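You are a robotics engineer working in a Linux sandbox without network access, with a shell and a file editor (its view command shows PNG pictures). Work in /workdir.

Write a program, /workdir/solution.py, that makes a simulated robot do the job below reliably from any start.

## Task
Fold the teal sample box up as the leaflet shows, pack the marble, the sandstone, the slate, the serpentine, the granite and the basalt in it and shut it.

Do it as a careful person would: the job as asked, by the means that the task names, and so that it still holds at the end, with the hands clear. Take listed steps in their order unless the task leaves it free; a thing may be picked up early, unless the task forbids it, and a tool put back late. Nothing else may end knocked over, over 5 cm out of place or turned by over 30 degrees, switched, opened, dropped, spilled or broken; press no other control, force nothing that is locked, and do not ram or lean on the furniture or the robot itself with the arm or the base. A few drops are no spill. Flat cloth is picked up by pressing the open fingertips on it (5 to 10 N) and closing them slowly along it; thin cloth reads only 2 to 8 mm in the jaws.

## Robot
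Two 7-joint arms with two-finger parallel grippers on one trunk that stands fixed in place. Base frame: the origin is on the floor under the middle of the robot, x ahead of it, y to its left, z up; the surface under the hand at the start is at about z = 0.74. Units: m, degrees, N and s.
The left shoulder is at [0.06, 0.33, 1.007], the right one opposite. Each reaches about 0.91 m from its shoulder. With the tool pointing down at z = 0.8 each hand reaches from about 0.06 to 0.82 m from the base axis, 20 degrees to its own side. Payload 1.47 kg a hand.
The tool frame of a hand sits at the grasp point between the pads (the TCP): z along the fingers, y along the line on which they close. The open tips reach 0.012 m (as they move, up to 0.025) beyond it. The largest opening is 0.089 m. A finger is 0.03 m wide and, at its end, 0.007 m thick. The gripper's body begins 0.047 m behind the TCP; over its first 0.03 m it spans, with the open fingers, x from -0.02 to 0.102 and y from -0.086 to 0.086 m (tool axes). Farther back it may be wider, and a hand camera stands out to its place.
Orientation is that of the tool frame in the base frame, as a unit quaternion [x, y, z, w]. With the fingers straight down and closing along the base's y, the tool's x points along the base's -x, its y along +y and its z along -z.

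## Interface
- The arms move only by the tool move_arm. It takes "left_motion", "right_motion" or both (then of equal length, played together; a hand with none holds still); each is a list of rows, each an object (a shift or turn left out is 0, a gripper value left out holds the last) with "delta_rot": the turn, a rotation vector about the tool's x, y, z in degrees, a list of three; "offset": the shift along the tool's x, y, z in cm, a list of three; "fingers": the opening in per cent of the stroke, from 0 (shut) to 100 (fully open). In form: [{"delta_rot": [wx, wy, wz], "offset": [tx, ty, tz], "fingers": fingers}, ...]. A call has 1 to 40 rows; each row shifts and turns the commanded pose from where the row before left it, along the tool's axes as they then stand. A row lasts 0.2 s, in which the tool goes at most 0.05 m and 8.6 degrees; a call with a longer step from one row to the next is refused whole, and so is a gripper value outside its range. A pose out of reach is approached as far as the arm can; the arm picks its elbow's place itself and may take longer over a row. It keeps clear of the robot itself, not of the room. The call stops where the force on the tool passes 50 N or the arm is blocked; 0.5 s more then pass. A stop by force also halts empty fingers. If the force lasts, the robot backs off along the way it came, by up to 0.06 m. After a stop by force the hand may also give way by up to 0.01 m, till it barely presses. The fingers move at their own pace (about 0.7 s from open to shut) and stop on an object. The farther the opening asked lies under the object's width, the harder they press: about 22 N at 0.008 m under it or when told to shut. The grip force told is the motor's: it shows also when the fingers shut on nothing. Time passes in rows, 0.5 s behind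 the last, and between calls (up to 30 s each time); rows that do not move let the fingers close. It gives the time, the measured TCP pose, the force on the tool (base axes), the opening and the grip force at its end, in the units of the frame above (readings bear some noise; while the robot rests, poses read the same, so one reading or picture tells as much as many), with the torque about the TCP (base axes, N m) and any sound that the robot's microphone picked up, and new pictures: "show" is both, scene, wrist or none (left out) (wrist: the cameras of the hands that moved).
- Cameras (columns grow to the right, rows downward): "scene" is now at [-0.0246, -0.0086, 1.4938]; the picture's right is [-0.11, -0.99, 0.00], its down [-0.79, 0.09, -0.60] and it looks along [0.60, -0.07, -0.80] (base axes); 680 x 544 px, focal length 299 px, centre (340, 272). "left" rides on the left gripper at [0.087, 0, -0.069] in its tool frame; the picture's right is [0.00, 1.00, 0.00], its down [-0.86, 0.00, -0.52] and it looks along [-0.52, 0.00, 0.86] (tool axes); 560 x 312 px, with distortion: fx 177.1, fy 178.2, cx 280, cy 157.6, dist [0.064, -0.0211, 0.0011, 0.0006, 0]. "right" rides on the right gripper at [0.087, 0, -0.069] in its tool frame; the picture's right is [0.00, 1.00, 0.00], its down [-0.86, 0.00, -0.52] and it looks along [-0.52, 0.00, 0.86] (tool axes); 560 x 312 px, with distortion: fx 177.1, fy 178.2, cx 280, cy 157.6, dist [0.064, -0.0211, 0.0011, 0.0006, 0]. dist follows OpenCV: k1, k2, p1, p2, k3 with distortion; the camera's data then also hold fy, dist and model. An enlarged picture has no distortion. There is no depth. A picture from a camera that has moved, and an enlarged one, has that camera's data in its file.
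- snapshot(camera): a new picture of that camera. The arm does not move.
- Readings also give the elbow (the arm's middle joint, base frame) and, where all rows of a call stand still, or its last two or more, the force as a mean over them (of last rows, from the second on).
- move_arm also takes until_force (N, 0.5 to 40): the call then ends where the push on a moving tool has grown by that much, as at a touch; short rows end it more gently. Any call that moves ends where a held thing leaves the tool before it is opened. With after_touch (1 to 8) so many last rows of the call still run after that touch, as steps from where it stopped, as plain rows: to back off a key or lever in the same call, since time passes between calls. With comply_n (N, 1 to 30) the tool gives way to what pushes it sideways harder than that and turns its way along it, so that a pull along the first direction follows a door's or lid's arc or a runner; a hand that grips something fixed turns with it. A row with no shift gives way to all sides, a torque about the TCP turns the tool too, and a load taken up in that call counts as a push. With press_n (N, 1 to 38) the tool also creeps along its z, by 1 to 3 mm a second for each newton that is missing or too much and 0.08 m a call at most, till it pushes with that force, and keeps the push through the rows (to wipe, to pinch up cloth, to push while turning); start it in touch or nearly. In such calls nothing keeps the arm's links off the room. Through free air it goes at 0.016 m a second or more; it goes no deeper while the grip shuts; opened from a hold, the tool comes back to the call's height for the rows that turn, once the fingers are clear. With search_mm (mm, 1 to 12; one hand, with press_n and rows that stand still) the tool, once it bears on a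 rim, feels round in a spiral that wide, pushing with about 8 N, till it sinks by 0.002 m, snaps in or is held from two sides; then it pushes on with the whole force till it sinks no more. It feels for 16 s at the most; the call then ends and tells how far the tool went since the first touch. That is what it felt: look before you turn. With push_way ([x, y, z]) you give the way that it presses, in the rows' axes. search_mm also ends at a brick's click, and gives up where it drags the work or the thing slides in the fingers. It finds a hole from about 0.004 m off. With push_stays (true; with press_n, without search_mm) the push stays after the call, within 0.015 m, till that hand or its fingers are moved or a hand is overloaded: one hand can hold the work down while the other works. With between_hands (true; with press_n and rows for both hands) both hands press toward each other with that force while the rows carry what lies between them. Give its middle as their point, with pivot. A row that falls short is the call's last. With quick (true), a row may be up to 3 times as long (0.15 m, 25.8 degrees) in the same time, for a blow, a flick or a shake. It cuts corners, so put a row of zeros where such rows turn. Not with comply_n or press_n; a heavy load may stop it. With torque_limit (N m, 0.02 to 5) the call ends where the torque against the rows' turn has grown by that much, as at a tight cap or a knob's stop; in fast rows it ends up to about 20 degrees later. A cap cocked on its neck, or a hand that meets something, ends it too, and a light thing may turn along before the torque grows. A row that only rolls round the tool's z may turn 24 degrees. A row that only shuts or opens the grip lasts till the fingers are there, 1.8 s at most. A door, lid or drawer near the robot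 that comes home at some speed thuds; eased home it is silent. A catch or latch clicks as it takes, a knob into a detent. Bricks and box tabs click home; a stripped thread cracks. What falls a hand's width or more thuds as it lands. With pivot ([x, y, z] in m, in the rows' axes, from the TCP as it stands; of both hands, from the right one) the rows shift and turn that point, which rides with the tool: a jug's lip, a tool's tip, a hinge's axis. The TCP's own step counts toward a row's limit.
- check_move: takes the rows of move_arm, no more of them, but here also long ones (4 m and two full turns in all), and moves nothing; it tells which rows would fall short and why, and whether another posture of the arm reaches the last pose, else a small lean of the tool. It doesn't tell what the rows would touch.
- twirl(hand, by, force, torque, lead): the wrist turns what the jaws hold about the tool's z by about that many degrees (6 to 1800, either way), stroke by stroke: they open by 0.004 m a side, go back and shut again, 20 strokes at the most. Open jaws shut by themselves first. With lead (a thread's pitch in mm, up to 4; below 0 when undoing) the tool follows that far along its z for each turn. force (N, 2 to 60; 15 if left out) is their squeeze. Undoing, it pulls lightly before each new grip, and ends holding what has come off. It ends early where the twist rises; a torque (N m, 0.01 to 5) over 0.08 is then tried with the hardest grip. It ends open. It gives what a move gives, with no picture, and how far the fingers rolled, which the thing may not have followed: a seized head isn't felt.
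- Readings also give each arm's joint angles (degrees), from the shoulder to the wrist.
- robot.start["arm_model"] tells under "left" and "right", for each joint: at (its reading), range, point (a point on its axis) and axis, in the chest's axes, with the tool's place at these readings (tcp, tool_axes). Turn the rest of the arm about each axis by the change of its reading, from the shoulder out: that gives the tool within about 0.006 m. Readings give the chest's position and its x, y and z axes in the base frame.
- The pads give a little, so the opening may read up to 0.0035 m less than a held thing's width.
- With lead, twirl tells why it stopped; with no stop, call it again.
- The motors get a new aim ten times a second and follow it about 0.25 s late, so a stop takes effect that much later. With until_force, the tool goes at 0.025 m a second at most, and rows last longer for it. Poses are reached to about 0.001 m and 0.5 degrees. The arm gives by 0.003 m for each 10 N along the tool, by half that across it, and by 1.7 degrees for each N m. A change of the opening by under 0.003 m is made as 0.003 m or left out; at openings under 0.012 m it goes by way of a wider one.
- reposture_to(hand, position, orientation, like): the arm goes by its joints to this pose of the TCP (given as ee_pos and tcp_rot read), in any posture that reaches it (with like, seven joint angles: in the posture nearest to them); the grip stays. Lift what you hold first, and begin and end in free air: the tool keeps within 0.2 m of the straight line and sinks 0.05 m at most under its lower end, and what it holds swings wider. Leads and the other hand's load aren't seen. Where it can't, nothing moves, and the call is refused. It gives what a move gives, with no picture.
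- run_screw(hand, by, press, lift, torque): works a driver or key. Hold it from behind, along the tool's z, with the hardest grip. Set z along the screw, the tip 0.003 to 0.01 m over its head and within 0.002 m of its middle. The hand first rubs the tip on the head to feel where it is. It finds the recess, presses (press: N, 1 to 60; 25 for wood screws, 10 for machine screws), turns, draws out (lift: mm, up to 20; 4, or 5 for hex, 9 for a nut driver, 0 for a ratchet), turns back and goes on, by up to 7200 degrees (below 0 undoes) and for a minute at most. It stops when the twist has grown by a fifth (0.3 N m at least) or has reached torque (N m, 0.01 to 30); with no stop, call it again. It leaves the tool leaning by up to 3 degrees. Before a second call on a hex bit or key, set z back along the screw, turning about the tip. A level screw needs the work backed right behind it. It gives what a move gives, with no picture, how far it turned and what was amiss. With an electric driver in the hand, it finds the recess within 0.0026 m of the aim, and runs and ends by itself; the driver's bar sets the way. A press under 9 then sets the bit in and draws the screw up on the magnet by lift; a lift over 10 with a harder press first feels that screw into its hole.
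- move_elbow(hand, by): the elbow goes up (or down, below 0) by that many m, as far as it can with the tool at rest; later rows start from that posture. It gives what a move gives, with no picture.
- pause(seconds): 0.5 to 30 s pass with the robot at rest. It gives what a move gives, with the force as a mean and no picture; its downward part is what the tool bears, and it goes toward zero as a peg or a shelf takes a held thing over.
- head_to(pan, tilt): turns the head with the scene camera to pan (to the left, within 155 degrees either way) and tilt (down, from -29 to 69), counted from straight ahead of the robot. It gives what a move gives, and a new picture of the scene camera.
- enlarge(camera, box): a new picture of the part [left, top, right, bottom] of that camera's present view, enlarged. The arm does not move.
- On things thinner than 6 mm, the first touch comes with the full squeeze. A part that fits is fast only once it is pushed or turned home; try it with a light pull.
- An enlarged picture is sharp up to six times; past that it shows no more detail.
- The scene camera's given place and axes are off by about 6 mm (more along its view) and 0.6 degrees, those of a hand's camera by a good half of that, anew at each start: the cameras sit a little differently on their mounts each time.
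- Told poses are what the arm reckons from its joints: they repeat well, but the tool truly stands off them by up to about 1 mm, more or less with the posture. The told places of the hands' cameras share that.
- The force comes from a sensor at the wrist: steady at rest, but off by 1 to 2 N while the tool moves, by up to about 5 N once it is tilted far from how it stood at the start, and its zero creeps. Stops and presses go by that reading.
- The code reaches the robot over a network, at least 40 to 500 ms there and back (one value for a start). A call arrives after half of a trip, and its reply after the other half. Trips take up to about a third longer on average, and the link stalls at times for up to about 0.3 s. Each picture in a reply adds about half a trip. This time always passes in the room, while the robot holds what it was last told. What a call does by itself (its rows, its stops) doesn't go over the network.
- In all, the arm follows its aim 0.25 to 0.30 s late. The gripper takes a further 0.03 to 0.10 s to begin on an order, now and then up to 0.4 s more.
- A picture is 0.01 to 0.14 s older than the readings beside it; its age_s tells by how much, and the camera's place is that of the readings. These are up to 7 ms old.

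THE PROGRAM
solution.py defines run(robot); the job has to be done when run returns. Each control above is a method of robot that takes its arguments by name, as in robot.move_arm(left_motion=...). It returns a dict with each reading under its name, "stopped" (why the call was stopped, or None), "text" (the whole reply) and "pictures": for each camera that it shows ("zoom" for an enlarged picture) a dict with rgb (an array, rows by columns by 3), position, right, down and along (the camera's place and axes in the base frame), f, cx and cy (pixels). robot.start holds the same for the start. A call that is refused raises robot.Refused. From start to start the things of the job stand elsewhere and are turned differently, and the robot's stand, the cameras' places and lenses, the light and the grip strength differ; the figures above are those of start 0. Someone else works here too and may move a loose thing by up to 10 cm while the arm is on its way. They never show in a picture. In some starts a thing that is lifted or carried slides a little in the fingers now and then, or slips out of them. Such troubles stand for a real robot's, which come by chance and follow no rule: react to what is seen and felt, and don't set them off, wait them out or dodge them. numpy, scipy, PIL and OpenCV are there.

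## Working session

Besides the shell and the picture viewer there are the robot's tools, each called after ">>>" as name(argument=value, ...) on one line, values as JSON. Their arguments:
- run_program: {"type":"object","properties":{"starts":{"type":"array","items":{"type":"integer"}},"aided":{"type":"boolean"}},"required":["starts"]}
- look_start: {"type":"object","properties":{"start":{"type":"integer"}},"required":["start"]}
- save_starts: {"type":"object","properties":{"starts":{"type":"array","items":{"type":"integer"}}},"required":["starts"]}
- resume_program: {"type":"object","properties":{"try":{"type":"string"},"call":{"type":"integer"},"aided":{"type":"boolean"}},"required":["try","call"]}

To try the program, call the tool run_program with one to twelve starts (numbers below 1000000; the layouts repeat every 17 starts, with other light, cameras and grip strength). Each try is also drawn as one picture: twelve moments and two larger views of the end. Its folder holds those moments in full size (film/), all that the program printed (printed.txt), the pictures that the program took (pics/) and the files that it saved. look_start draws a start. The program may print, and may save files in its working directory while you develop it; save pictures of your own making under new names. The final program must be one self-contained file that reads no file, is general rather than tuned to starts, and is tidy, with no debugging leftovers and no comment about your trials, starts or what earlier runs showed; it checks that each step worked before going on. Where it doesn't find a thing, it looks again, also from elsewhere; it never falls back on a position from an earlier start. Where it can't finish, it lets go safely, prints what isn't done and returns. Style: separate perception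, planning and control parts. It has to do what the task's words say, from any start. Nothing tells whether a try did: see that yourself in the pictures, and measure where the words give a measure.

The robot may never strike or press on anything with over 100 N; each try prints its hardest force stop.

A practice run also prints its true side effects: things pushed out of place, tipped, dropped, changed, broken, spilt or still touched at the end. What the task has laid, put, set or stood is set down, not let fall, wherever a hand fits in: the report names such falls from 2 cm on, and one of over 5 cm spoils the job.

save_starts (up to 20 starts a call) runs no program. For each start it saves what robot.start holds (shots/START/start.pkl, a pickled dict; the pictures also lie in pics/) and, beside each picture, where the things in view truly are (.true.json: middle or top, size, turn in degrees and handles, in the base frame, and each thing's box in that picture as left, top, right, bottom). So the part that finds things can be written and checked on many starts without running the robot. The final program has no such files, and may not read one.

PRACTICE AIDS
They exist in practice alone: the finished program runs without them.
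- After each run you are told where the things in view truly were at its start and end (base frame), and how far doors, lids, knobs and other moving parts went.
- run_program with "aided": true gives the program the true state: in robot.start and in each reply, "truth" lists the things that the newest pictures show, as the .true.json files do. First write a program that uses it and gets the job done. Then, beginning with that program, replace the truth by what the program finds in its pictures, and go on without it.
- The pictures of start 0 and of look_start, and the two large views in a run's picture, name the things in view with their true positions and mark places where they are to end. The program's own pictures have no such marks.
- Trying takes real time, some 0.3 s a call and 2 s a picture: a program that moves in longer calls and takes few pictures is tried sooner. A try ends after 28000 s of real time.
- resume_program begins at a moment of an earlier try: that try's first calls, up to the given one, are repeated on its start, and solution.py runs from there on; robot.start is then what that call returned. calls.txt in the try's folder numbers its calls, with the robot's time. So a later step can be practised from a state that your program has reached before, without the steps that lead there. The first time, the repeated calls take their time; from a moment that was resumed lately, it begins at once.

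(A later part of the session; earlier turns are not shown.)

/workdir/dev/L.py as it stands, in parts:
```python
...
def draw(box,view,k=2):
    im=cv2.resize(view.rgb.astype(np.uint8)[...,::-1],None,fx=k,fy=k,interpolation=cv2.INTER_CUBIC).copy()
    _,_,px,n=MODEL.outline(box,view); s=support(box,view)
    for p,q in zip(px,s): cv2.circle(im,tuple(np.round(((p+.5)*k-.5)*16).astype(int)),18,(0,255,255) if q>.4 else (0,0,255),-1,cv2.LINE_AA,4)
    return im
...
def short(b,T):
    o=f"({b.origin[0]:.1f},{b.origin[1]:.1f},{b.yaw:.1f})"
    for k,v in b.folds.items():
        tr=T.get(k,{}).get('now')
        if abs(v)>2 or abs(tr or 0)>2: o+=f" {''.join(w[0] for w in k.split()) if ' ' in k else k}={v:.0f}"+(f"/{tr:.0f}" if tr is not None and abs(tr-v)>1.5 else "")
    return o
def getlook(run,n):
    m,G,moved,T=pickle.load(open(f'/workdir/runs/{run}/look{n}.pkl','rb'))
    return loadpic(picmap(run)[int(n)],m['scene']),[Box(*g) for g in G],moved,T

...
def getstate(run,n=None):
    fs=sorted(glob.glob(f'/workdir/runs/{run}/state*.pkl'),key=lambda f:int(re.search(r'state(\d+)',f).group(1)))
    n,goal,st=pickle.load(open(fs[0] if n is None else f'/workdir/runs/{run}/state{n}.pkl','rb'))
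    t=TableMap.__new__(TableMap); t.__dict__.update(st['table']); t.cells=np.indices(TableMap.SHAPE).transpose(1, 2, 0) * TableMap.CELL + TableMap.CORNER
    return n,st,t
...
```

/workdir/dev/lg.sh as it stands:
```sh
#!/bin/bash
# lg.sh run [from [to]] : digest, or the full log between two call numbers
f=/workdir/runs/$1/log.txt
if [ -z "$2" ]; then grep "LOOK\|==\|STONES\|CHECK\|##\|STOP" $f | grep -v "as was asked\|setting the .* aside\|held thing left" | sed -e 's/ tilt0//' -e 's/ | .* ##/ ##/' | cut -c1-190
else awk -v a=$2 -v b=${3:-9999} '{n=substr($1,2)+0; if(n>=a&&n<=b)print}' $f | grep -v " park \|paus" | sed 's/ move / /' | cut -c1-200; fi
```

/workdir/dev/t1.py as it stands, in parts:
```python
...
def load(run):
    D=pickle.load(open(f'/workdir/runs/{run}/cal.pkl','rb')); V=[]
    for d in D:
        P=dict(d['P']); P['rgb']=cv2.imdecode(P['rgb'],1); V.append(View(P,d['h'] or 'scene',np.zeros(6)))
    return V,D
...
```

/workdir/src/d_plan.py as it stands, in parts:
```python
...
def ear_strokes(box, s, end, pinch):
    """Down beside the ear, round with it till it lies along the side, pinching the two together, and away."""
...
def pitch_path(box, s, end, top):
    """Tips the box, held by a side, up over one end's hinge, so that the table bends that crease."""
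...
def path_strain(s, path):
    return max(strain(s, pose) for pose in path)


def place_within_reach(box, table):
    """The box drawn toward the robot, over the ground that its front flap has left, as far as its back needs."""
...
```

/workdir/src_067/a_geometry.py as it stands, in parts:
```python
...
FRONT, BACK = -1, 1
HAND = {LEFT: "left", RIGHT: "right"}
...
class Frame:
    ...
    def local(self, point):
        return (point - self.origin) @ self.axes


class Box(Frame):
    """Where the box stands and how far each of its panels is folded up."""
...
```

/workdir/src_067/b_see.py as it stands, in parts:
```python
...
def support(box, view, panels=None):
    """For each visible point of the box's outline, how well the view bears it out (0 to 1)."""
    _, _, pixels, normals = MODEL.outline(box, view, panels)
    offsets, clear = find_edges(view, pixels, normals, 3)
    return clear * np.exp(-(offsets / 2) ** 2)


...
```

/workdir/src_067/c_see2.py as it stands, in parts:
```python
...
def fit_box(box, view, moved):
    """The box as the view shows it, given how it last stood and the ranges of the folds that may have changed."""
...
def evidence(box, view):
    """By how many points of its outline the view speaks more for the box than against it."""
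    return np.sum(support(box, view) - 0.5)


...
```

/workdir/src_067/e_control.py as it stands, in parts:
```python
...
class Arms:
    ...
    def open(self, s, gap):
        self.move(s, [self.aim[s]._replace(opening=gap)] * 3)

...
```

```bash
cd /workdir; dev/lg.sh 069_start1022 | tail -22; awk '/folding the back wall/{f=1} f' runs/069_start1022/log.txt | grep -v "park\|paus" | cut -c1-200 | head -24; echo; dev/lg.sh 069_start1025 | tail -16;  awk '/folding the back wall/{f=1} f' runs/069_start1025/log.txt | grep -v "park\|paus" | cut -c1-200 | sed -n 6,30p; sed -n 203,251p src/d_plan.py
```

```text
[191] STONES marb[474.  373.8] sand[ 598.2 -197.3] slat[ 421.7 -238.3] serp[574.2 303.8] gran[405.5 228.5] basa[ 371.3 -324.2]
[191] == bringing the back of the box within reach (257s)
[204] LOOK (471.1,73.1,739.9,-5.9) sup0.93 fw=90 wt=84 iw=93 ls=89 lfe=91 lbe=-19 rs=89 rfe=93 rbe=-15
[206] STONES marb[474.4 373.4] sand[ 598.2 -197.3] slat[ 421.7 -238.3] serp[574.2 303.8] gran[405.5 228.5] basa[ 371.3 -324.2]
[206] == folding the left back ear (273s)
[223] LOOK (471.1,73.0,739.9,-5.9) sup0.93 fw=89 wt=84 iw=93 ls=89 lfe=91 lbe=96 rs=90 rfe=93 rbe=-15
[225] STONES marb[474.  373.8] sand[ 598.2 -197.3] slat[ 421.7 -238.3] serp[574.2 303.8] gran[405.5 228.5] basa[ 371.3 -324.2]
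[225] == folding the right back ear (301s)
[0] CHECK secretly moved box by [84.6 30.8  0. ] 12.0
[247] LOOK (555.7,103.8,739.9,6.0) sup0.94 fw=90 wt=84 iw=93 ls=89 lfe=91 lbe=96 rs=90 rfe=93 rbe=-15
[249] STONES marb[474.  373.4] sand[ 598.2 -197.3] slat[ 421.7 -238.3] serp[574.2 303.8] gran[405.5 228.5] basa[ 371.3 -324.2]
[266] LOOK (555.8,103.8,739.9,6.0) sup0.94 fw=91 wt=84 iw=93 ls=90 lfe=91 lbe=96 rs=90 rfe=93 rbe=95
[268] STONES marb[474.  373.8] sand[ 598.2 -197.3] slat[ 421.7 -238.3] serp[574.2 303.8] gran[405.5 228.5] basa[ 371.3 -324.2]
[268] == folding the back wall (355s)
[280] LOOK (566.6,106.2,739.9,5.9) sup0.70 fw=89 wt=84 iw=93 bw=-4 lid=3 ls=89 lfe=91 lbe=100 rs=89 rfe=93 rbe=98
[282] STONES marb[474.  373.8] sand[ 598.2 -197.3] slat[ 421.7 -238.3] serp[574.2 303.8] gran[405.5 228.5] basa[ 371.3 -324.2]
[294] LOOK (558.2,106.0,739.9,6.2) sup0.90 fw=91 wt=84 iw=93 bw=20 lid=3 ls=90 lfe=91 lbe=96 rs=90 rfe=93 rbe=95
[296] STONES marb[474.  373.8] sand[ 598.2 -197.3] slat[ 421.7 -238.3] serp[574.2 303.8] gran[405.5 228.5] basa[ 371.3 -324.2]
[308] LOOK (559.8,107.3,739.9,6.0) sup0.92 fw=92 wt=84 iw=93 bw=19 lid=2 ls=90 lfe=91 lbe=95 rs=90 rfe=93 rbe=93
[310] STONES marb[474.  373.8] sand[ 598.2 -197.3] slat[ 421.7 -238.3] serp[574.2 303.8] gran[405.5 228.5] basa[ 371.3 -324.2]
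[322] LOOK (572.8,108.3,739.9,6.1) sup0.67 fw=91 wt=84 iw=93 bw=-5 lid=3 ls=87 lfe=91 lbe=101 rs=90 rfe=93 rbe=98
[324] STONES marb[474.  373.8] sand[ 598.2 -197.3] slat[ 421.7 -238.3] serp[574.2 303.8] gran[405.5 228.5] basa[ 371.3 -324.2]
[268] == folding the back wall (355s)
[269] move approach | r13 [  30.  -116.4   71. ] F[ 0.2 -0.7  0.2] g44.5
[271] move grip_sides | r7 [  30.1 -116.4   36.9] F[-0.5 -0.8  0.5] g44.5
[272] move grip_sides | r4 [  30.6 -111.1   37.5] F[ 0.6 -0.7  1.6] g2.8
[273] move pitch | r13 [  78.  -111.2   53.4] F[-1.4 -0.8  3.6] g2.8
[275] move pitch | r13 [  30.8 -111.2   39.4] F[-0.6 -1.1  4.3] g2.8
[276] move let_go | r3 [  31.3 -111.1   37.2] F[-0.3 -0.6  0.4] g17.9
[280] LOOK (566.6,106.2,739.9,5.9) sup0.70 fw=89 wt=84 iw=93 bw=-4 lid=3 ls=89 lfe=91 lbe=100 rs=89 rfe=93 rbe=98
[282] STONES marb[474.  373.8] sand[ 598.2 -197.3] slat[ 421.7 -238.3] serp[574.2 303.8] gran[405.5 228.5] basa[ 371.3 -324.2]
[283] move approach | r13 [  30.  -115.5   69.5] F[-0.2 -0.5  0.2] g44.0
[285] move grip_sides | r7 [  30.4 -114.9   36.3] F[-0.4 -0.2  0.6] g44.0
[286] move grip_sides | r4 [  29.6 -110.8   36. ] F[ 0.  -0.6  0.9] g3.1
[287] move pitch | r13 [  78.4 -110.8   51.3] F[-0.2 -0.1  0.5] g2.8
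[289] move pitch | r13 [  30.5 -110.8   37. ] F[-0.2  0.5  2.1] g2.8
[290] move let_go | r3 [  30.9 -111.    35.8] F[-0.5 -0.4  0.1] g17.9
[294] LOOK (558.2,106.0,739.9,6.2) sup0.90 fw=91 wt=84 iw=93 bw=20 lid=3 ls=90 lfe=91 lbe=96 rs=90 rfe=93 rbe=95
[296] STONES marb[474.  373.8] sand[ 598.2 -197.3] slat[ 421.7 -238.3] serp[574.2 303.8] gran[405.5 228.5] basa[ 371.3 -324.2]
[297] move approach | r13 [  30.7 -115.4   71.1] F[-0.3 -0.5  0. ] g44.0
[299] move grip_sides | r7 [  30.5 -115.9   36.2] F[-0.4 -0.6  0.4] g44.0
[300] move grip_sides | r4 [  30.3 -111.3   36.6] F[ 0.1 -0.5  3. ] g2.8
[301] move pitch | r13 [  78.6 -111.5   52.6] F[-1.6 -1.1  3.2] g2.8
[303] move pitch | r13 [  30.7 -110.9   38. ] F[0.  0.1 2.9] g2.8
[304] move let_go | r3 [  31.4 -110.9   36.5] F[-0.6 -0.5  0.2] g17.9
[308] LOOK (559.8,107.3,739.9,6.0) sup0.92 fw=92 wt=84 iw=93 bw=19 lid=2 ls=90 lfe=91 lbe=95 rs=90 rfe=93 rbe=93

[228] == folding the right back ear (347s)
[245] LOOK (507.7,-96.8,739.8,6.2) sup0.94 fw=89 wt=84 iw=93 ls=90 lfe=92 lbe=96 rs=89 rfe=91 rbe=95
[247] STONES marb[621.2 372.5] sand[ 682.8 -271.5] slat[ 517.2 -277.7] serp[709.8 227.7] gran[560.3 188.1] basa[ 548.4 -366. ]
[261] CHECK noted sand[ 702.9 -351.7] [55. 40. 20.] [ 166.6 -274.5    0. ] 59 False [None, None]
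[265] LOOK (507.7,-96.8,739.8,6.2) sup0.94 fw=89 wt=84 iw=93 ls=90 lfe=92 lbe=96 rs=89 rfe=91 rbe=95
[267] STONES marb[621.2 372.5] sand[ 702.5 -352.2] slat[ 517.2 -277.7] serp[709.8 227.7] gran[560.3 188.1] basa[ 548.4 -366. ]
[267] == folding the back wall (402s)
[0] CHECK secretly moved box by [84.6 30.8  0. ] -12.0
[286] LOOK (592.5,-66.4,739.8,-5.6) sup0.93 fw=90 wt=84 iw=93 ls=90 lfe=92 lbe=96 rs=90 rfe=91 rbe=95
[288] STONES marb[621.2 372.5] sand[ 702.5 -352.2] slat[ 517.2 -277.7] serp[709.8 227.7] gran[560.3 188.1] basa[ 548.4 -366. ]
[300] LOOK (594.5,-66.8,739.8,-5.3) sup0.94 fw=90 wt=84 iw=93 bw=28 ls=90 lfe=92 lbe=95 rs=90 rfe=91 rbe=95
[302] STONES marb[621.2 372.5] sand[ 702.5 -351.8] slat[ 517.2 -277.7] serp[709.8 227.7] gran[560.3 188.1] basa[ 548.8 -366. ]
[314] LOOK (595.6,-66.9,739.8,-5.1) sup0.94 fw=91 wt=84 iw=93 bw=28 ls=90 lfe=92 lbe=95 rs=90 rfe=91 rbe=94
[316] STONES marb[621.2 372.5] sand[ 702.5 -351.8] slat[ 517.2 -277.7] serp[709.8 227.7] gran[560.3 188.1] basa[ 548.4 -366. ]
[328] LOOK (597.2,-66.7,739.8,-5.2) sup0.94 fw=92 wt=84 iw=93 bw=28 ls=90 lfe=92 lbe=95 rs=90 rfe=91 rbe=94
[330] STONES marb[621.2 372.5] sand[ 702.5 -352.2] slat[ 517.2 -277.7] serp[709.8 227.7] gran[560.3 188.1] basa[ 548.4 -366. ]
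[273] move let_go | l3 [ -0.7 111.2  32.2] F[ 0.3 -0.1  0.6] g18.0 | r3 [   0.1 -111.7   30.6] F[ 0.5  0.6 -0.3] g18.0
[0] CHECK secretly moved box by [84.6 30.8  0. ] -12.0
[280] move approach | r9 [  29.8 -115.5   69.4] F[2.1 1.4 0.2] g43.9
[282] move back_out | r9 [-187.4 -354.5  235.3] F[0.9 0.2 0. ] g0.0
[286] LOOK (592.5,-66.4,739.8,-5.6) sup0.93 fw=90 wt=84 iw=93 ls=90 lfe=92 lbe=96 rs=90 rfe=91 rbe=95
[288] STONES marb[621.2 372.5] sand[ 702.5 -352.2] slat[ 517.2 -277.7] serp[709.8 227.7] gran[560.3 188.1] basa[ 548.4 -366. ]
[289] move approach | r10 [  30.4 -116.7   70.4] F[1.9 1.7 0.1] g43.5
[291] move grip_sides | r7 [  30.  -115.6   36.5] F[1.3 2.1 0.2] g43.5
[292] move grip_sides | r4 [  30.4 -111.4   36. ] F[2.  2.2 0.3] g2.7
[293] move pitch | r15 [  86.2 -110.8   50.2] F[0.7 1.1 1.8] g2.7
[295] move pitch | r15 [  31.3 -111.7   37.8] F[1.  1.7 2.7] g2.7
[296] move let_go | r3 [  31.9 -111.8   36.5] F[1.6 1.9 0.2] g18.0
[300] LOOK (594.5,-66.8,739.8,-5.3) sup0.94 fw=90 wt=84 iw=93 bw=28 ls=90 lfe=92 lbe=95 rs=90 rfe=91 rbe=95
[302] STONES marb[621.2 372.5] sand[ 702.5 -351.8] slat[ 517.2 -277.7] serp[709.8 227.7] gran[560.3 188.1] basa[ 548.8 -366. ]
[303] move approach | r11 [  30.  -116.    69.2] F[1.5 2.1 0.2] g43.5
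[305] move grip_sides | r7 [  30.  -115.5   35.3] F[1.4 1.5 0.3] g43.5
[306] move grip_sides | r4 [  29.9 -110.9   35.8] F[1.2 1.8 0.2] g2.7
[307] move pitch | r15 [  86.5 -110.6   49.8] F[-0.6  0.4  1.8] g2.7
[309] move pitch | r15 [  30.3 -111.6   37.1] F[1.6 1.7 0.3] g2.7
[310] move let_go | r3 [  30.8 -111.6   36.5] F[1.1 1.7 0.4] g18.0
[314] LOOK (595.6,-66.9,739.8,-5.1) sup0.94 fw=91 wt=84 iw=93 bw=28 ls=90 lfe=92 lbe=95 rs=90 rfe=91 rbe=94
[316] STONES marb[621.2 372.5] sand[ 702.5 -351.8] slat[ 517.2 -277.7] serp[709.8 227.7] gran[560.3 188.1] basa[ 548.4 -366. ]
[317] move approach | r11 [  29.9 -115.7   70.9] F[1.6 2.  0.9] g43.9
[319] move grip_sides | r7 [  30.3 -115.4   36.2] F[1.4 1.7 0.3] g43.9
[320] move grip_sides | r4 [  30.2 -111.7   36.6] F[2.4 1.7 2.1] g2.7
def ear_strokes(box, s, end, pinch):
    """Down beside the ear, round with it till it lies along the side, pinching the two together, and away."""
    def at(inward, along, gap, w=8, swing=90):
        middle = (EAR_HINGE[end] - end * along, s * (SIDE_HINGE - inward), w) + gap / 2 * np.array(
            [-end * cos(swing), s * sin(swing), 0])
        return tip_pose(box, middle, turn(UP, end * s * (90 - swing)) @ leaning(0), gap)

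    def pushing(angle, w=8):
        swing = np.clip(angle + 10, 10, 90)
        inward = 45 * sin(angle) - 1.5 * cos(angle) - 7 * sin(swing) - FINGER_HALF * cos(swing)
        along = -45 * cos(angle) - 1.5 * sin(angle) + 7 * cos(swing) - FINGER_HALF * sin(swing)
        return at(inward, along, np.interp(angle, (50, 85), (0, 54)), w, swing)

    rest = min(box.folds[f"{HAND[s]} {END[end]} ear"], -13)
    down = [pushing(rest - 14, w) for w in (70, 22)]
    sweep = [pushing(rest - 6, 20)] + [pushing(angle) for angle in np.linspace(rest - 3, 90, 14)]
    sweep += [at(42, -6, 56), at(39, 5, 52), at(35, 14, 42), at(28, 21, 32)]
    squeeze = [at(21, 26, 22.5)] + [at(pinch - 1.5, 30, pinch)] * 2
    away = [at(28, 21, 36), at(39, 5, 54), at(42, -15, 56), at(42, -25, 56), at(42, -25, 56, 85)]
    return down, sweep, squeeze, away


# ---- Front and back wall ---------------------------------------------------------------------------------------------

def pitch_path(box, s, end, top):
    """Tips the box, held by a side, up over one end's hinge, so that the table bends that crease."""
    hinge, grip = box.point(end * WALL_HINGE, 0, CARD / 2), side_grip(box, s, *PITCH_GRIP[end])[2][-1]
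    path = []
    for angle in np.linspace(0, top, int(top / 5) + 1):
        tilt = turn(box.axes[:, 1], end * angle)
        path.append(Pose(hinge + tilt @ (grip.place - hinge) + min(1, angle / 10) * UP, tilt @ grip.axes, grip.opening))
    return path


def path_strain(s, path):
    return max(strain(s, pose) for pose in path)


def place_within_reach(box, table):
    """The box drawn toward the robot, over the ground that its front flap has left, as far as its back needs."""
    def cost(place):
        ears = max(path_strain(s, ear_strokes(place, s, BACK, 18)[0]) for s in HAND)
        pitch = min(path_strain(s, pitch_path(place, s, BACK, 95)) for s in HAND)
        return max(ears, pitch, 0.6)

    places = [box.but(box.point(-pull, 0, 0)) for pull in range(15, 131, 5)]
    return min([box] + [place for place in places if table.margin(floor_corners(place)).min() > 12], key=cost)
```

View /workdir/runs/069_start1022/film.png

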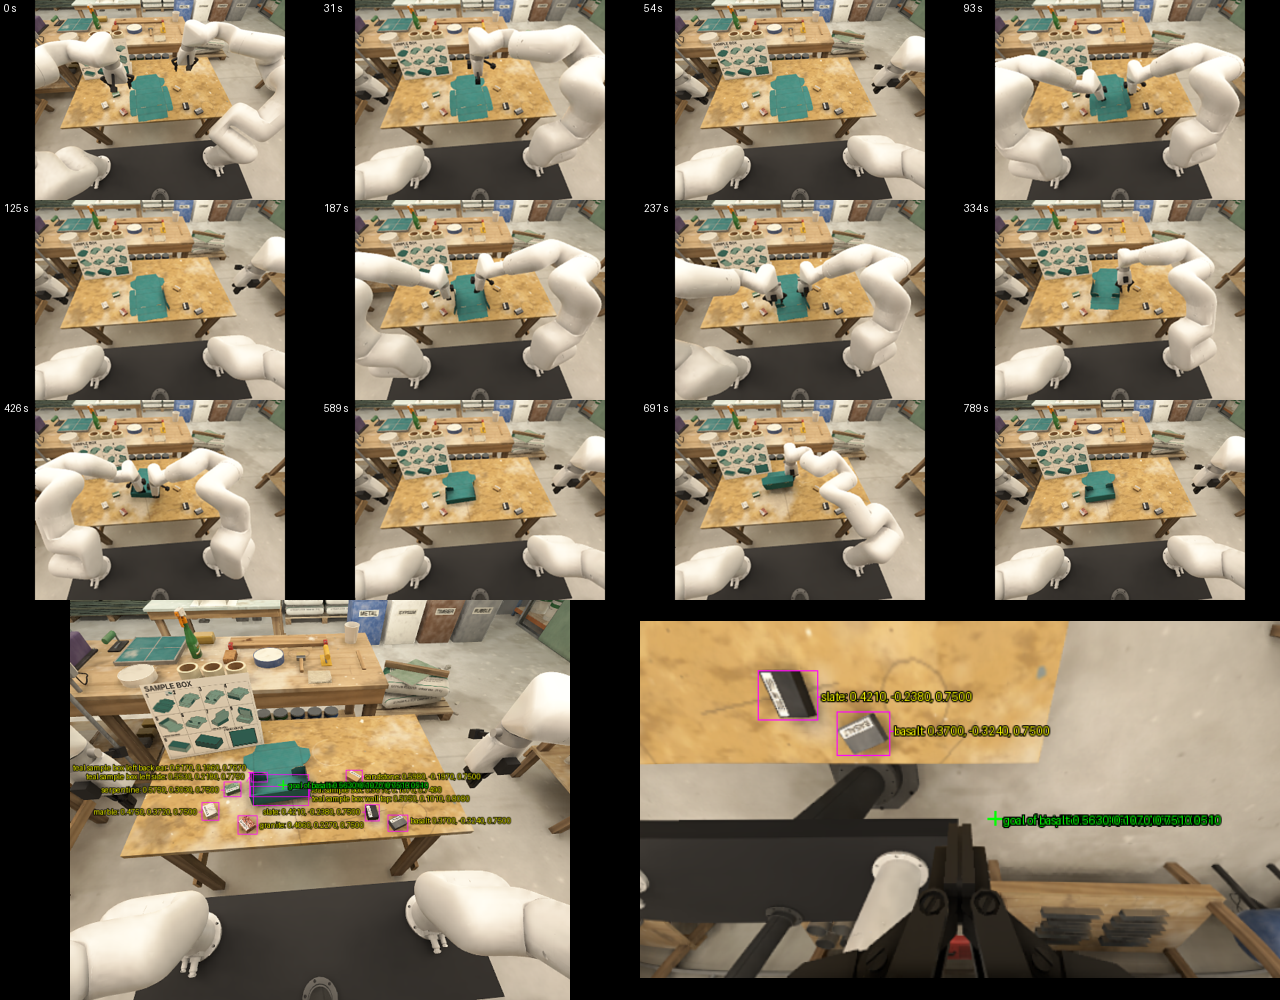

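```bash
cd /workdir; cat > dev/t21.py <<'E'
exec(open('/workdir/dev/L.py').read())
for d in sorted(glob.glob('/workdir/runs/06[479]*')):
    run=d.split('/')[-1]; out=[]
    for f in sorted(glob.glob(d+'/state*.pkl'),key=lambda f:int(re.search(r'state(\d+)',f).group(1))):
        n,goal,st=pickle.load(open(f,'rb'))
        if any(k in goal for k in ('within reach','back ear','back wall')):
            n,st,t=getstate(run,n); box=Box(*st['box']); t0=time.time(); p=place_within_reach(box,t)
            c=(max(path_strain(s, ear_strokes(box, s, BACK, 18)[0]) for s in HAND),min(path_strain(s, pitch_path(box, s, BACK, 95)) for s in HAND))
            out.append(f"{np.linalg.norm(p.origin-box.origin):.0f}({c[0]:.2f},{c[1]:.2f})")
    print(run,*out,f"{time.time()-t0:.2f}")
E
python3 dev/t21.py; for r in 1020 1021 1023 1024; do dev/lg.sh 069_start$r | grep -A3 "lowering the wings" | grep LOOK | sed 's/.*sup/sup/' | cut -c1-120;  grep "CHECK lid" runs/069_start$r/log.txt | cut -c1-120; done
```

```text
064_start1003 130(0.13,1.91) 0(0.23,0.81) 0(0.23,0.83) 0(0.22,0.83) 0.02
064_start1004 70(0.52,1.22) 0(0.60,0.70) 0(0.60,0.72) 0(0.60,0.72) 0.02
064_start1005 75(0.00,1.44) 0(0.05,0.66) 0(0.05,0.66) 0(0.06,0.65) 0.06
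064_start1006 95(0.32,1.81) 0(0.19,0.86) 0(0.19,0.84) 0(0.19,0.84) 0.02
064_start1007 40(1.08,0.74) 0(0.65,0.62) 0(0.65,0.62) 0(0.64,0.62) 0.02
064_start1008 80(0.42,2.43) 0(0.09,1.60) 0(0.10,1.60) 0(0.10,1.60) 0.02
064_start1009 25(0.38,0.81) 0(0.41,0.59) 0(0.41,0.58) 0(0.42,0.58) 0.07
064_start1010 0(0.31,0.53) 0(0.31,0.56) 0(0.30,0.56) 0.13
064_start1011 60(1.31,1.54) 0(0.65,0.98) 0(0.65,0.99) 0(0.65,1.00) 0.02
067_start1012 60(0.19,1.18) 0(0.25,0.59) 0(0.25,0.59) 0(0.25,0.60) 0.10
067_start1013 130(0.39,2.28) 0(0.04,0.90) 0(0.05,0.90) 0(0.05,0.89) 0.03
067_start1014 45(1.05,0.80) 0(0.56,0.38) 0(0.57,0.38) 0(0.56,0.38) 0.16
067_start1015 115(0.90,1.70) 0(0.49,0.71) 0(0.49,0.73) 0(0.49,0.73) 0.02
067_start1016 60(0.07,1.44) 0(0.00,0.80) 0(0.00,0.79) 0(0.00,0.80) 0.02
067_start1017 60(0.18,1.15) 0(0.24,0.55) 0(0.24,0.54) 0(0.25,0.53) 0.09
067_start1018 85(1.14,1.37) 0(0.38,0.59) 0(0.38,0.59) 0(0.38,0.60) 0.10
067_start1019 35(0.02,0.96) 0(0.04,0.67) 0(0.05,0.67) 0(0.05,0.67) 0.08
069_start1020 75(0.00,1.51) 0(0.02,0.71) 0(0.01,0.71) 0(0.01,0.71) 0.06
069_start1021 50(0.15,1.06) 0(0.19,0.57) 0(0.19,0.57) 0(0.19,0.56) 0.02
069_start1022 130(0.46,2.59) 60(0.17,1.25) 60(0.17,1.25) 85(0.61,1.74) 0.15
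069_start1023 115(0.30,2.25) 0(0.26,1.12) 0(0.26,1.15) 0(0.26,1.15) 0.02
069_start1024 125(1.07,1.99) 0(0.10,0.69) 0(0.10,0.71) 0(0.10,0.72) 0.02
069_start1025 50(0.14,2.15) 0(0.18,1.59) 0(0.18,1.59) 0(0.19,1.60) 0.02
sup0.85 fw=88 wt=84 iw=93 bw=31 lid=55 tf=58 ls=89 lfe=94 lbe=91 lw=56 rs=89 rfe=91 rbe=91 rw=54
[597] CHECK lid back wall=87.5>87.5/None lid=70.2>70.9/None tuck flap=57.9>57.9/None [0.6 0.4 0. ]
[619] CHECK lid back wall=88.2>88.2/None lid=92.4>91.9/None tuck flap=89.0>89.0/None [ 0.6 -0.5  0. ]
sup0.93 fw=90 wt=84 iw=93 bw=40 lid=3 tf=63 ls=90 lfe=91 lbe=92 lw=60 rs=90 rfe=90 rbe=92 rw=59
[583] CHECK lid back wall=91.7>91.7/None lid=64.3>64.4/None tuck flap=63.2>63.2/None [ 0.  -0.1  0. ]
[605] CHECK lid back wall=90.2>90.2/None lid=81.4>89.8/None tuck flap=89.0>89.0/None [-0.1 -0.   0. ]
sup0.94 fw=90 wt=84 iw=93 bw=40 tf=67 ls=90 lfe=93 lbe=94 lw=60 rs=90 rfe=89 rbe=92 rw=60
[568] CHECK lid back wall=80.1>80.1/None lid=89.9>49.0/None tuck flap=66.6>66.6/None [-1.6 -1.9  0. ]
[590] CHECK lid back wall=90.2>90.2/None lid=90.5>90.3/None tuck flap=89.0>89.0/None [-1.7 -2.2  0. ]
sup0.82 fw=90 wt=84 iw=93 bw=42 tf=66 ls=89 lfe=94 lbe=94 lw=60 rs=90 rfe=92 rbe=93 rw=61
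[609] CHECK lid back wall=91.6>91.6/None lid=64.2>65.1/None tuck flap=66.5>66.5/None [-0.6 -1.7  0. ]
[631] CHECK lid back wall=90.6>90.6/None lid=96.4>89.7/None tuck flap=89.0>89.0/None [-1.  -1.6  0. ]
```

```bash
cd /workdir; for r in runs/05[68]_* runs/06[479]_*; do echo -n "$(basename $r) L$(( ${r##*start} % 17 )) "; awk '/== folding the back wall/{f=1;next} /==/{f=0} f&&/LOOK/{print}' $r/log.txt | grep -o "bw=[-0-9]*" | tr '\n' ' '; echo; done | column -c 200; dev/lg.sh 069_start1020 | tail -14;  dev/lg.sh 069_start1023 | tail -12
```

```text
[539] LOOK (480.2,-30.1,739.8,0.1) sup0.94 fw=88 wt=84 iw=93 bw=38 ls=90 lfe=94 lbe=91 lw=-2 rs=89 rfe=91 rbe=91
[554] LOOK (478.4,-30.6,739.8,0.3) sup0.93 fw=88 wt=84 iw=93 bw=41 ls=90 lfe=94 lbe=91 lw=60 rs=89 rfe=91 rbe=91 rw=60
[554] == folding the tuck flap (601s)
[554] == setting the box straight (601s)
[567] LOOK (474.5,-30.8,739.8,0.4) sup0.93 fw=88 wt=84 iw=93 bw=44 tf=58 ls=89 lfe=94 lbe=91 lw=60 rs=89 rfe=91 rbe=91 rw=60
[567] == lowering the wings into the box (623s)
[567] == setting the box straight (623s)
[581] LOOK (471.2,-30.9,739.8,0.3) sup0.85 fw=88 wt=84 iw=93 bw=31 lid=55 tf=58 ls=89 lfe=94 lbe=91 lw=56 rs=89 rfe=91 rbe=91 rw=54
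[581] == setting the box straight (657s)
[595] LOOK (471.7,-31.0,739.8,0.3) sup0.78 fw=88 wt=84 iw=93 bw=87 lid=70 tf=58 ls=91 lfe=94 lbe=91 lw=82 rs=89 rfe=91 rbe=91 rw=91
[595] == shutting the lid (691s)
[597] CHECK lid back wall=87.5>87.5/None lid=70.2>70.9/None tuck flap=57.9>57.9/None [0.6 0.4 0. ]
[617] LOOK (472.0,-31.0,739.8,0.4) sup0.85 fw=88 wt=84 iw=93 bw=88 lid=92 tf=89 ls=91 lfe=94 lbe=91 lw=88 rs=90 rfe=91 rbe=91 rw=88
[619] CHECK lid back wall=88.2>88.2/None lid=92.4>91.9/None tuck flap=89.0>89.0/None [ 0.6 -0.5  0. ]
[517] LOOK (479.8,-32.3,738.9,-0.4) sup0.93 fw=90 wt=84 iw=93 bw=42 tf=66 ls=90 lfe=93 lbe=93 lw=60 rs=91 rfe=89 rbe=92 rw=61
[517] == lowering the wings into the box (576s)
[0] CHECK secretly moved box by [ 68.9 -57.9   0. ] 12.0
[529] == setting the box straight (589s)
[539] LOOK (548.3,-91.6,738.9,11.5) sup0.94 fw=90 wt=84 iw=93 bw=40 tf=67 ls=90 lfe=93 lbe=94 lw=60 rs=90 rfe=89 rbe=92 rw=60
[539] == setting the box straight (608s)
[552] LOOK (480.1,-31.3,738.9,0.0) sup0.92 fw=90 wt=84 iw=93 bw=40 tf=66 ls=89 lfe=93 lbe=93 lw=60 rs=90 rfe=89 rbe=92 rw=60
[566] LOOK (477.8,-31.5,738.9,0.2) sup0.83 fw=90 wt=84 iw=93 bw=80 lid=90 tf=67 ls=89 lfe=93 lbe=94 lw=91 rs=89 rfe=89 rbe=92 rw=88
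[566] == shutting the lid (662s)
[568] CHECK lid back wall=80.1>80.1/None lid=89.9>49.0/None tuck flap=66.6>66.6/None [-1.6 -1.9  0. ]
[588] LOOK (471.9,-32.9,738.9,2.7) sup0.78 fw=90 wt=84 iw=93 bw=90 lid=90 tf=89 ls=91 lfe=93 lbe=94 lw=88 rs=89 rfe=89 rbe=92 rw=88
[590] CHECK lid back wall=90.2>90.2/None lid=90.5>90.3/None tuck flap=89.0>89.0/None [-1.7 -2.2  0. ]bash: column: command not found
```

```bash
cd /workdir; for r in runs/05[68]_* runs/06[479]_*; do echo -n "$(basename $r)/L$(( ${r##*start} % 17 )) "; awk '/== folding the back wall/{f=1;next} /==/{f=0} f&&/LOOK/{print}' $r/log.txt | grep -o "bw=[-0-9]*" | tr '\n' ' '; done; echo; cat > dev/t20.py <<'E'
exec(open('/workdir/dev/L.py').read())
ims=[]
a=sys.argv[1:]
for run,n in zip(a[::2],a[1::2]):
    view,G,moved,T=getlook(run,n)
    fits=[fit_box(g,view,moved) for g in G]
    for f in fits: print(run,n,short(f,T),round(evidence(f,view),1),round(np.mean(support(f,view)),2))
    f=fits[np.argmax([evidence(fit, view) - 5 * rank for rank, fit in enumerate(fits)])]
    ims.append(cv2.resize(draw(f,view),(500,400),interpolation=cv2.INTER_AREA))
while len(ims)%3: ims.append(np.zeros_like(ims[0]))
cv2.imwrite('/workdir/v/m.png',np.vstack([np.hstack(ims[i:i+3]) for i in range(0,len(ims),3)]))
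E
python3 dev/t20.py 069_start1020 581 069_start1020 595 069_start1023 566; dev/lg.sh 069_start1020 567 596 | cut -c1-170; dev/lg.sh 069_start1023 552 590 | cut -c1-170
```

```text
056_start10/L10 bw=37 056_start11/L11 bw=38 056_start13/L13 056_start14/L14 bw=37 056_start15/L15 bw=38 056_start16/L16 bw=37 056_start17/L0 bw=39 056_start2/L2 bw=37 056_start3/L3 056_start5/L5 bw=31 056_start7/L7 bw=39 056_start9/L9 bw=38 058_start19/L2 bw=37 058_start20/L3 bw=38 058_start23/L6 bw=38 058_start24/L7 bw=38 058_start27/L10 bw=37 058_start28/L11 bw=38 058_start29/L12 bw=38 058_start30/L13 bw=37 058_start32/L15 bw=37 058_start33/L16 064_start1003/L0 bw=38 064_start1004/L1 bw=38 064_start1005/L2 bw=37 064_start1006/L3 bw=38 064_start1007/L4 bw=38 064_start1008/L5 bw=31 064_start1009/L6 bw=37 064_start1010/L7 bw=38 064_start1011/L8 bw=36 067_start1012/L9 bw=38 067_start1013/L10 bw=38 067_start1014/L11 bw=38 067_start1015/L12 bw=38 067_start1016/L13 bw=37 067_start1017/L14 bw=38 067_start1018/L15 bw=38 067_start1019/L16 bw=38 069_start1020/L0 bw=37 069_start1021/L1 bw=37 069_start1022/L2 bw=-4 bw=20 bw=19 bw=-5 069_start1023/L3 bw=36 069_start1024/L4 bw=19 bw=32 069_start1025/L5 bw=28 bw=28 bw=28 
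069_start1020 581 (471.2,-30.9,0.3) fw=88 wt=84 iw=93 bw=31 lid=55 tf=58 ls=89 lfe=94 lbe=91 lw=56 rs=89 rfe=91 rbe=91 rw=54 100.7 0.85
069_start1020 581 (471.3,-30.9,0.4) fw=88 wt=84 iw=93 bw=79 tf=63 ls=89 lfe=94 lbe=91 lw=64 rs=89 rfe=91 rbe=91 rw=66 89.5 0.82
069_start1020 595 (471.7,-31.0,0.3) fw=88 wt=84 iw=93 bw=87 lid=70 tf=58 ls=91 lfe=94 lbe=91 lw=82 rs=89 rfe=91 rbe=91 rw=91 43.2 0.78
069_start1020 595 (471.7,-31.0,0.3) fw=88 wt=84 iw=93 bw=88 lid=53 tf=58 ls=87 lfe=94 lbe=91 lw=67 rs=91 rfe=91 rbe=91 rw=55 21.8 0.63
069_start1023 566 (477.8,-31.5,0.2) fw=90 wt=84 iw=93 bw=80 lid=90 tf=67 ls=89 lfe=93 lbe=94 lw=91 rs=89 rfe=89 rbe=92 rw=88 41.6 0.83
069_start1023 566 (477.8,-31.5,0.2) fw=90 wt=84 iw=93 bw=92 lid=33 tf=67 ls=89 lfe=93 lbe=94 lw=86 rs=90 rfe=89 rbe=92 rw=94 25.7 0.63
[567] LOOK (474.5,-30.8,739.8,0.4) sup0.93 fw=88 wt=84 iw=93 bw=44 tf=58 ls=89 lfe=94 lbe=91 lw=60 rs=89 rfe=91 rbe=91 rw=60
[567] == lowering the wings into the box (623s)
[567] == setting the box straight (623s)
[568] approach | l13 [209.4 113.  162.4] F[-0.4  0.8 -0.2] g69.2 | r13 [ 209.2 -113.3  162.6] F[-0.3  0.4  0. ] g69.2
[570] guide_wings | l12 [210.  114.1 106.2] F[-0.5  0.7  0. ] g69.2 | r12 [ 209.8 -113.6  107.4] F[-0.4  0.4  0. ] g69.2
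[571] guide_wings | l22 [ 69.5 108.9 132.8] F[ 0.   0.3 -0.3] g51.2 | r22 [  69.7 -108.9  132.8] F[ 0.2  0.4 -0.4] g51.2
[572] guide_wings | l27 [ -6.6 104.9  80.6] F[-2.3  5.   4.1] g40.8 | r27 [  -6.  -104.5   80.8] F[-0.  -2.4  2.5] g41.1
[574] guide_wings | l12 [ 37.6 113.1 125.8] F[-0.8  0.1  0.6] g69.7 | r12 [  37.6 -113.2  125.6] F[-0.3  0.5  0.1] g69.9
[581] LOOK (471.2,-30.9,739.8,0.3) sup0.85 fw=88 wt=84 iw=93 bw=31 lid=55 tf=58 ls=89 lfe=94 lbe=91 lw=56 rs=89 rfe=91 rbe=91 rw=54
[581] == setting the box straight (657s)
[582] approach | l12 [146.1 112.7 190.4] F[-0.3  1.  -0.3] g69.2 | r12 [ 146.4 -112.7  189.9] F[-0.4  0.5  0. ] g69.2
[584] guide_wings | l12 [145.7 113.  134.3] F[-0.1  1.  -0.5] g69.2 | r12 [ 146.2 -112.8  135. ] F[-0.3  0.1  0. ] g69.2
[585] guide_wings | l13 [ 69.9 108.2 132.5] F[ 0.5  0.7 -0.4] g51.2 | r13 [  70.2 -108.6  132.3] F[-0.6  0.3  0. ] g51.2
[586] guide_wings | l27 [ -8.1 103.5  81.3] F[-1.9  4.   3.4] g41.1 | r27 [  -8.1 -103.5   80.8] F[-1.9 -1.8  3.3] g42.1
[588] guide_wings | l12 [ 35.9 112.5 126.1] F[-1.3  0.8 -0.1] g69.9 | r12 [  36.3 -111.5  126.2] F[-0.4  0.6 -0.2] g69.7
[595] LOOK (471.7,-31.0,739.8,0.3) sup0.78 fw=88 wt=84 iw=93 bw=87 lid=70 tf=58 ls=91 lfe=94 lbe=91 lw=82 rs=89 rfe=91 rbe=91 rw=91
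[595] == shutting the lid (691s)
[596] approach | r15 [  -0.4 -150.2  109.6] F[-0.2 -0.1  0. ] g88.9
[552] LOOK (480.1,-31.3,738.9,0.0) sup0.92 fw=90 wt=84 iw=93 bw=40 tf=66 ls=89 lfe=93 lbe=93 lw=60 rs=90 rfe=89 rbe=92 rw=60
[553] approach | l13 [213.5 112.8 158. ] F[-0.9 -0.2 -1.2] g69.1 | r13 [ 213.6 -113.1  157.8] F[-1.2 -0.7  0.9] g69.1
[555] guide_wings | l12 [213.2 112.4 103.2] F[-0.8 -0.3 -0.5] g69.1 | r12 [ 213.6 -113.8  103.3] F[-1.2 -0.3  1.4] g69.1
[556] guide_wings | l22 [ 69.7 109.1 132.3] F[ 0.4 -0.  -0.9] g51.3 | r22 [  70.5 -109.2  133.4] F[-1.3 -0.3  1.3] g51.3
[557] guide_wings | l27 [ -7.6 105.1  79.8] F[-0.7  3.2  1.8] g42.1 | r27 [  -7.2 -105.1   79. ] F[ 0.2 -3.5  3. ] g40.8
[559] guide_wings | l12 [ 37.  113.2 126.2] F[-0.5  0.2 -1. ] g70.5 | r12 [  36.8 -113.1  126.9] F[-1.4 -0.5  1.6] g70.5
[566] LOOK (477.8,-31.5,738.9,0.2) sup0.83 fw=90 wt=84 iw=93 bw=80 lid=90 tf=67 ls=89 lfe=93 lbe=94 lw=91 rs=89 rfe=89 rbe=92 rw=88
[566] == shutting the lid (662s)
[567] approach | r14 [   0.1 -149.6  110. ] F[-1.   0.   0.9] g88.8
[568] CHECK lid back wall=80.1>80.1/None lid=89.9>49.0/None tuck flap=66.6>66.6/None [-1.6 -1.9  0. ]
[572] approach | l13 [104.3  19.6 150.5] F[ 0.   0.  -0.4] g0.0
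[574] shut_lid | l26 [104.7  10.8  25.6] F[ 0.1 -0.4 -0.4] g0.0
[575] shut_lid | l4 [84.8 11.  25.4] F[ 2.5 -0.  -0.3] g0.0
[576] approach | r13 [-12.   -9.9 193.5] F[-1.3 -0.1  0.2] g49.1
[577] shut_lid | r11 [-12.2 -10.3 141.8] F[-1.4  0.   0.2] g49.1
[578] shut_lid | r40 [-54.6  -9.9  54.1] F[-1.2 -1.7  4.9] g62.4
[580] rise | r3 [-54.7  -9.6 180.7] F[-1.2 -0.6  0.9] g62.1
[581] shut_lid | l8 [104.3  20.7 151.1] F[ 0.1 -0.2 -0.7] g0.0
[588] LOOK (471.9,-32.9,738.9,2.7) sup0.78 fw=90 wt=84 iw=93 bw=90 lid=90 tf=89 ls=91 lfe=93 lbe=94 lw=88 rs=89 rfe=89 rbe=92 rw=88
[589] approach | r14 [  -0.8 -149.4  110.1] F[-0.7 -0.1  0.8] g88.3
[590] CHECK lid back wall=90.2>90.2/None lid=90.5>90.3/None tuck flap=89.0>89.0/None [-1.7 -2.2  0. ]
```

View /workdir/v/m.png

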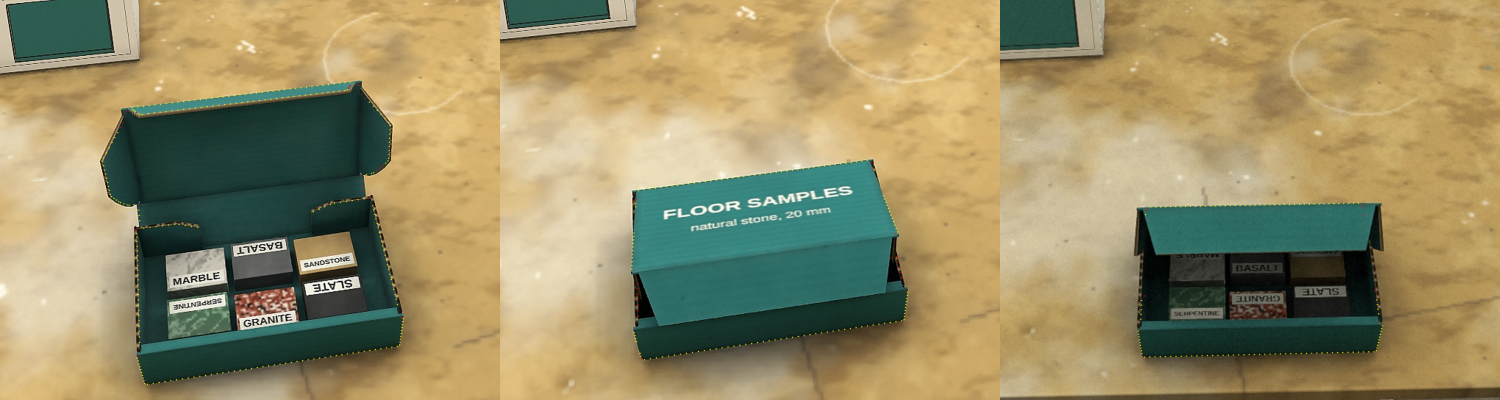

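```bash
cd /workdir; cat > dev/t22.py <<'E'
exec(open('/workdir/dev/L.py').read())
seen={}
for d in sorted(glob.glob('/workdir/runs/06[47]*')):
    run=d.split('/')[-1]; L=int(run.split('start')[1])%17
    n,st,t=getstate(run); box=Box(*st['box'])
    cells=t.cells[t.room>0]; lf=t.cells[t.leaflet>0]
    S=np.array([box.local(np.array(s[0]))[:2] for s in st['loose'].values()]); W=np.array([s[0][:2] for s in st['loose'].values()])
    print(f"L{L:2d} box {box.origin[0]:.0f} {box.origin[1]:4.0f} yaw {box.yaw:5.1f} table x {cells[:,0].min():.0f}..{cells[:,0].max():.0f} y {cells[:,1].min():.0f}..{cells[:,1].max():.0f} edge {box.origin[0]-cells[:,0].min():.0f} leaflet x {lf[:,0].min():.0f}..{lf[:,0].max():.0f} y {lf[:,1].min():.0f}..{lf[:,1].max():.0f} stones u {S[:,0].min():.0f}..{S[:,0].max():.0f} |v| {abs(S[:,1]).min():.0f}..{abs(S[:,1]).max():.0f} xmax {W[:,0].max():.0f}")
E
python3 dev/t22.py; sed -n 160,194p src/d_plan.py
```

```text
L 0 box 529  -88 yaw   6.3 table x 320..1024 y -700..548 edge 209 leaflet x 776..1056 y 68..552 stones u -116..147 |v| 189..379 xmax 697
L 1 box 527  156 yaw -17.7 table x 320..1020 y -496..696 edge 207 leaflet x 780..976 y 276..696 stones u -125..211 |v| 194..341 xmax 730
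L 2 box 506   28 yaw   5.5 table x 320..1032 y -600..648 edge 186 leaflet x 780..968 y 188..672 stones u -168..94 |v| 209..347 xmax 599
L 3 box 550  -16 yaw  10.5 table x 368..1056 y -652..600 edge 182 leaflet x 808..1056 y 144..640 stones u -145..183 |v| 200..368 xmax 693
L 4 box 521  127 yaw  25.5 table x 372..1056 y -508..696 edge 149 leaflet x 800..996 y 308..696 stones u -168..312 |v| 149..362 xmax 738
L 5 box 578  -31 yaw   5.1 table x 420..1056 y -652..600 edge 158 leaflet x 812..1020 y 148..632 stones u -82..156 |v| 219..398 xmax 712
L 6 box 499   57 yaw -21.8 table x 320..1028 y -552..696 edge 179 leaflet x 780..976 y 244..696 stones u -29..212 |v| 186..361 xmax 716
L 7 box 479   -9 yaw  22.5 table x 272..968 y -600..648 edge 207 leaflet x 728..920 y 196..688 stones u -173..204 |v| 193..399 xmax 756
L 8 box 587   40 yaw  25.3 table x 420..1056 y -600..648 edge 167 leaflet x 856..1056 y 204..680 stones u -117..220 |v| 230..392 xmax 755
L 9 box 499   31 yaw -14.2 table x 272..972 y -596..648 edge 227 leaflet x 716..904 y 196..688 stones u -189..280 |v| 202..320 xmax 720
L10 box 572   -6 yaw  -2.8 table x 368..1056 y -652..600 edge 204 leaflet x 796..1056 y 120..612 stones u -129..115 |v| 202..376 xmax 696
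L11 box 545  -64 yaw -28.9 table x 272..972 y -648..600 edge 273 leaflet x 660..860 y 152..640 stones u -245..147 |v| 194..330 xmax 580
L12 box 587   66 yaw -25.4 table x 372..1056 y -548..696 edge 215 leaflet x 808..1024 y 264..696 stones u -273..249 |v| 156..314 xmax 746
L13 box 515   58 yaw   5.6 table x 372..1056 y -548..696 edge 143 leaflet x 828..1028 y 228..696 stones u -64..285 |v| 219..342 xmax 824
L14 box 480  -44 yaw   9.4 table x 268..988 y -648..600 edge 212 leaflet x 732..924 y 140..624 stones u -178..118 |v| 185..372 xmax 635
L15 box 576   -7 yaw -26.1 table x 320..1020 y -596..648 edge 256 leaflet x 700..1056 y 144..672 stones u -320..198 |v| 222..306 xmax 652
L16 box 442  -11 yaw   0.2 table x 272..976 y -652..600 edge 170 leaflet x 712..904 y 108..592 stones u -46..270 |v| 208..355 xmax 712


def side_finger(box, s, u, v, w):
    """The shut fingers with their narrow face toward the side, their inner edge at v."""
    return tip_pose(box, (u, s * v, w), outward(s), x=-FINGER_HALF)


def side_place(box, s, points):
    """Where along the side the finger has the most room beside the card's edge."""
    return max(range(-50, 51, 10),
               key=lambda u: min(clearance([side_finger(box, s, u, SIDE_EDGE + 5, 0)], 0, points), 10) - abs(u) / 50)


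def edge_arc(box, s, u, edge, table):
    """The way of the side's edge as it starts to rise."""
    heights = [0.7, 1.4, 2.1, 2.8, 3.6, 4.6, 6, *np.arange(8, 29, 2.6)]
    return [side_finger(box, s, u, edge - 50 + np.sqrt(50 ** 2 - w * w), table + w) for w in heights]


def side_strokes(box, s, u, hinge, table, top):
    """From under the lifted edge to upright, on to the top angle, and back."""
    def against(angle, radius):
        return side_finger(box, s, u, hinge + radius * cos(angle) + 1.5 * sin(angle),
                           table + 1.5 + radius * sin(angle) - 1.5 * cos(angle))

    def under(angle):
        return side_finger(box, s, u, hinge + 51 * cos(angle) + 1.5 * sin(angle),
                           table + 1.5 + 48 * (sin(angle) - sin(14)))

    up = [side_finger(box, s, u, hinge + 55, table + 1.5)] + [under(angle) for angle in range(14, 91, 4)]
    over = [against(angle, 40) for angle in np.linspace(100, top, 12)]
    back = [against(angle, 41) for angle in np.linspace(top - 10, 90, 7)] + [side_finger(box, s, u, 140, 42)]
    return up, over, back
```

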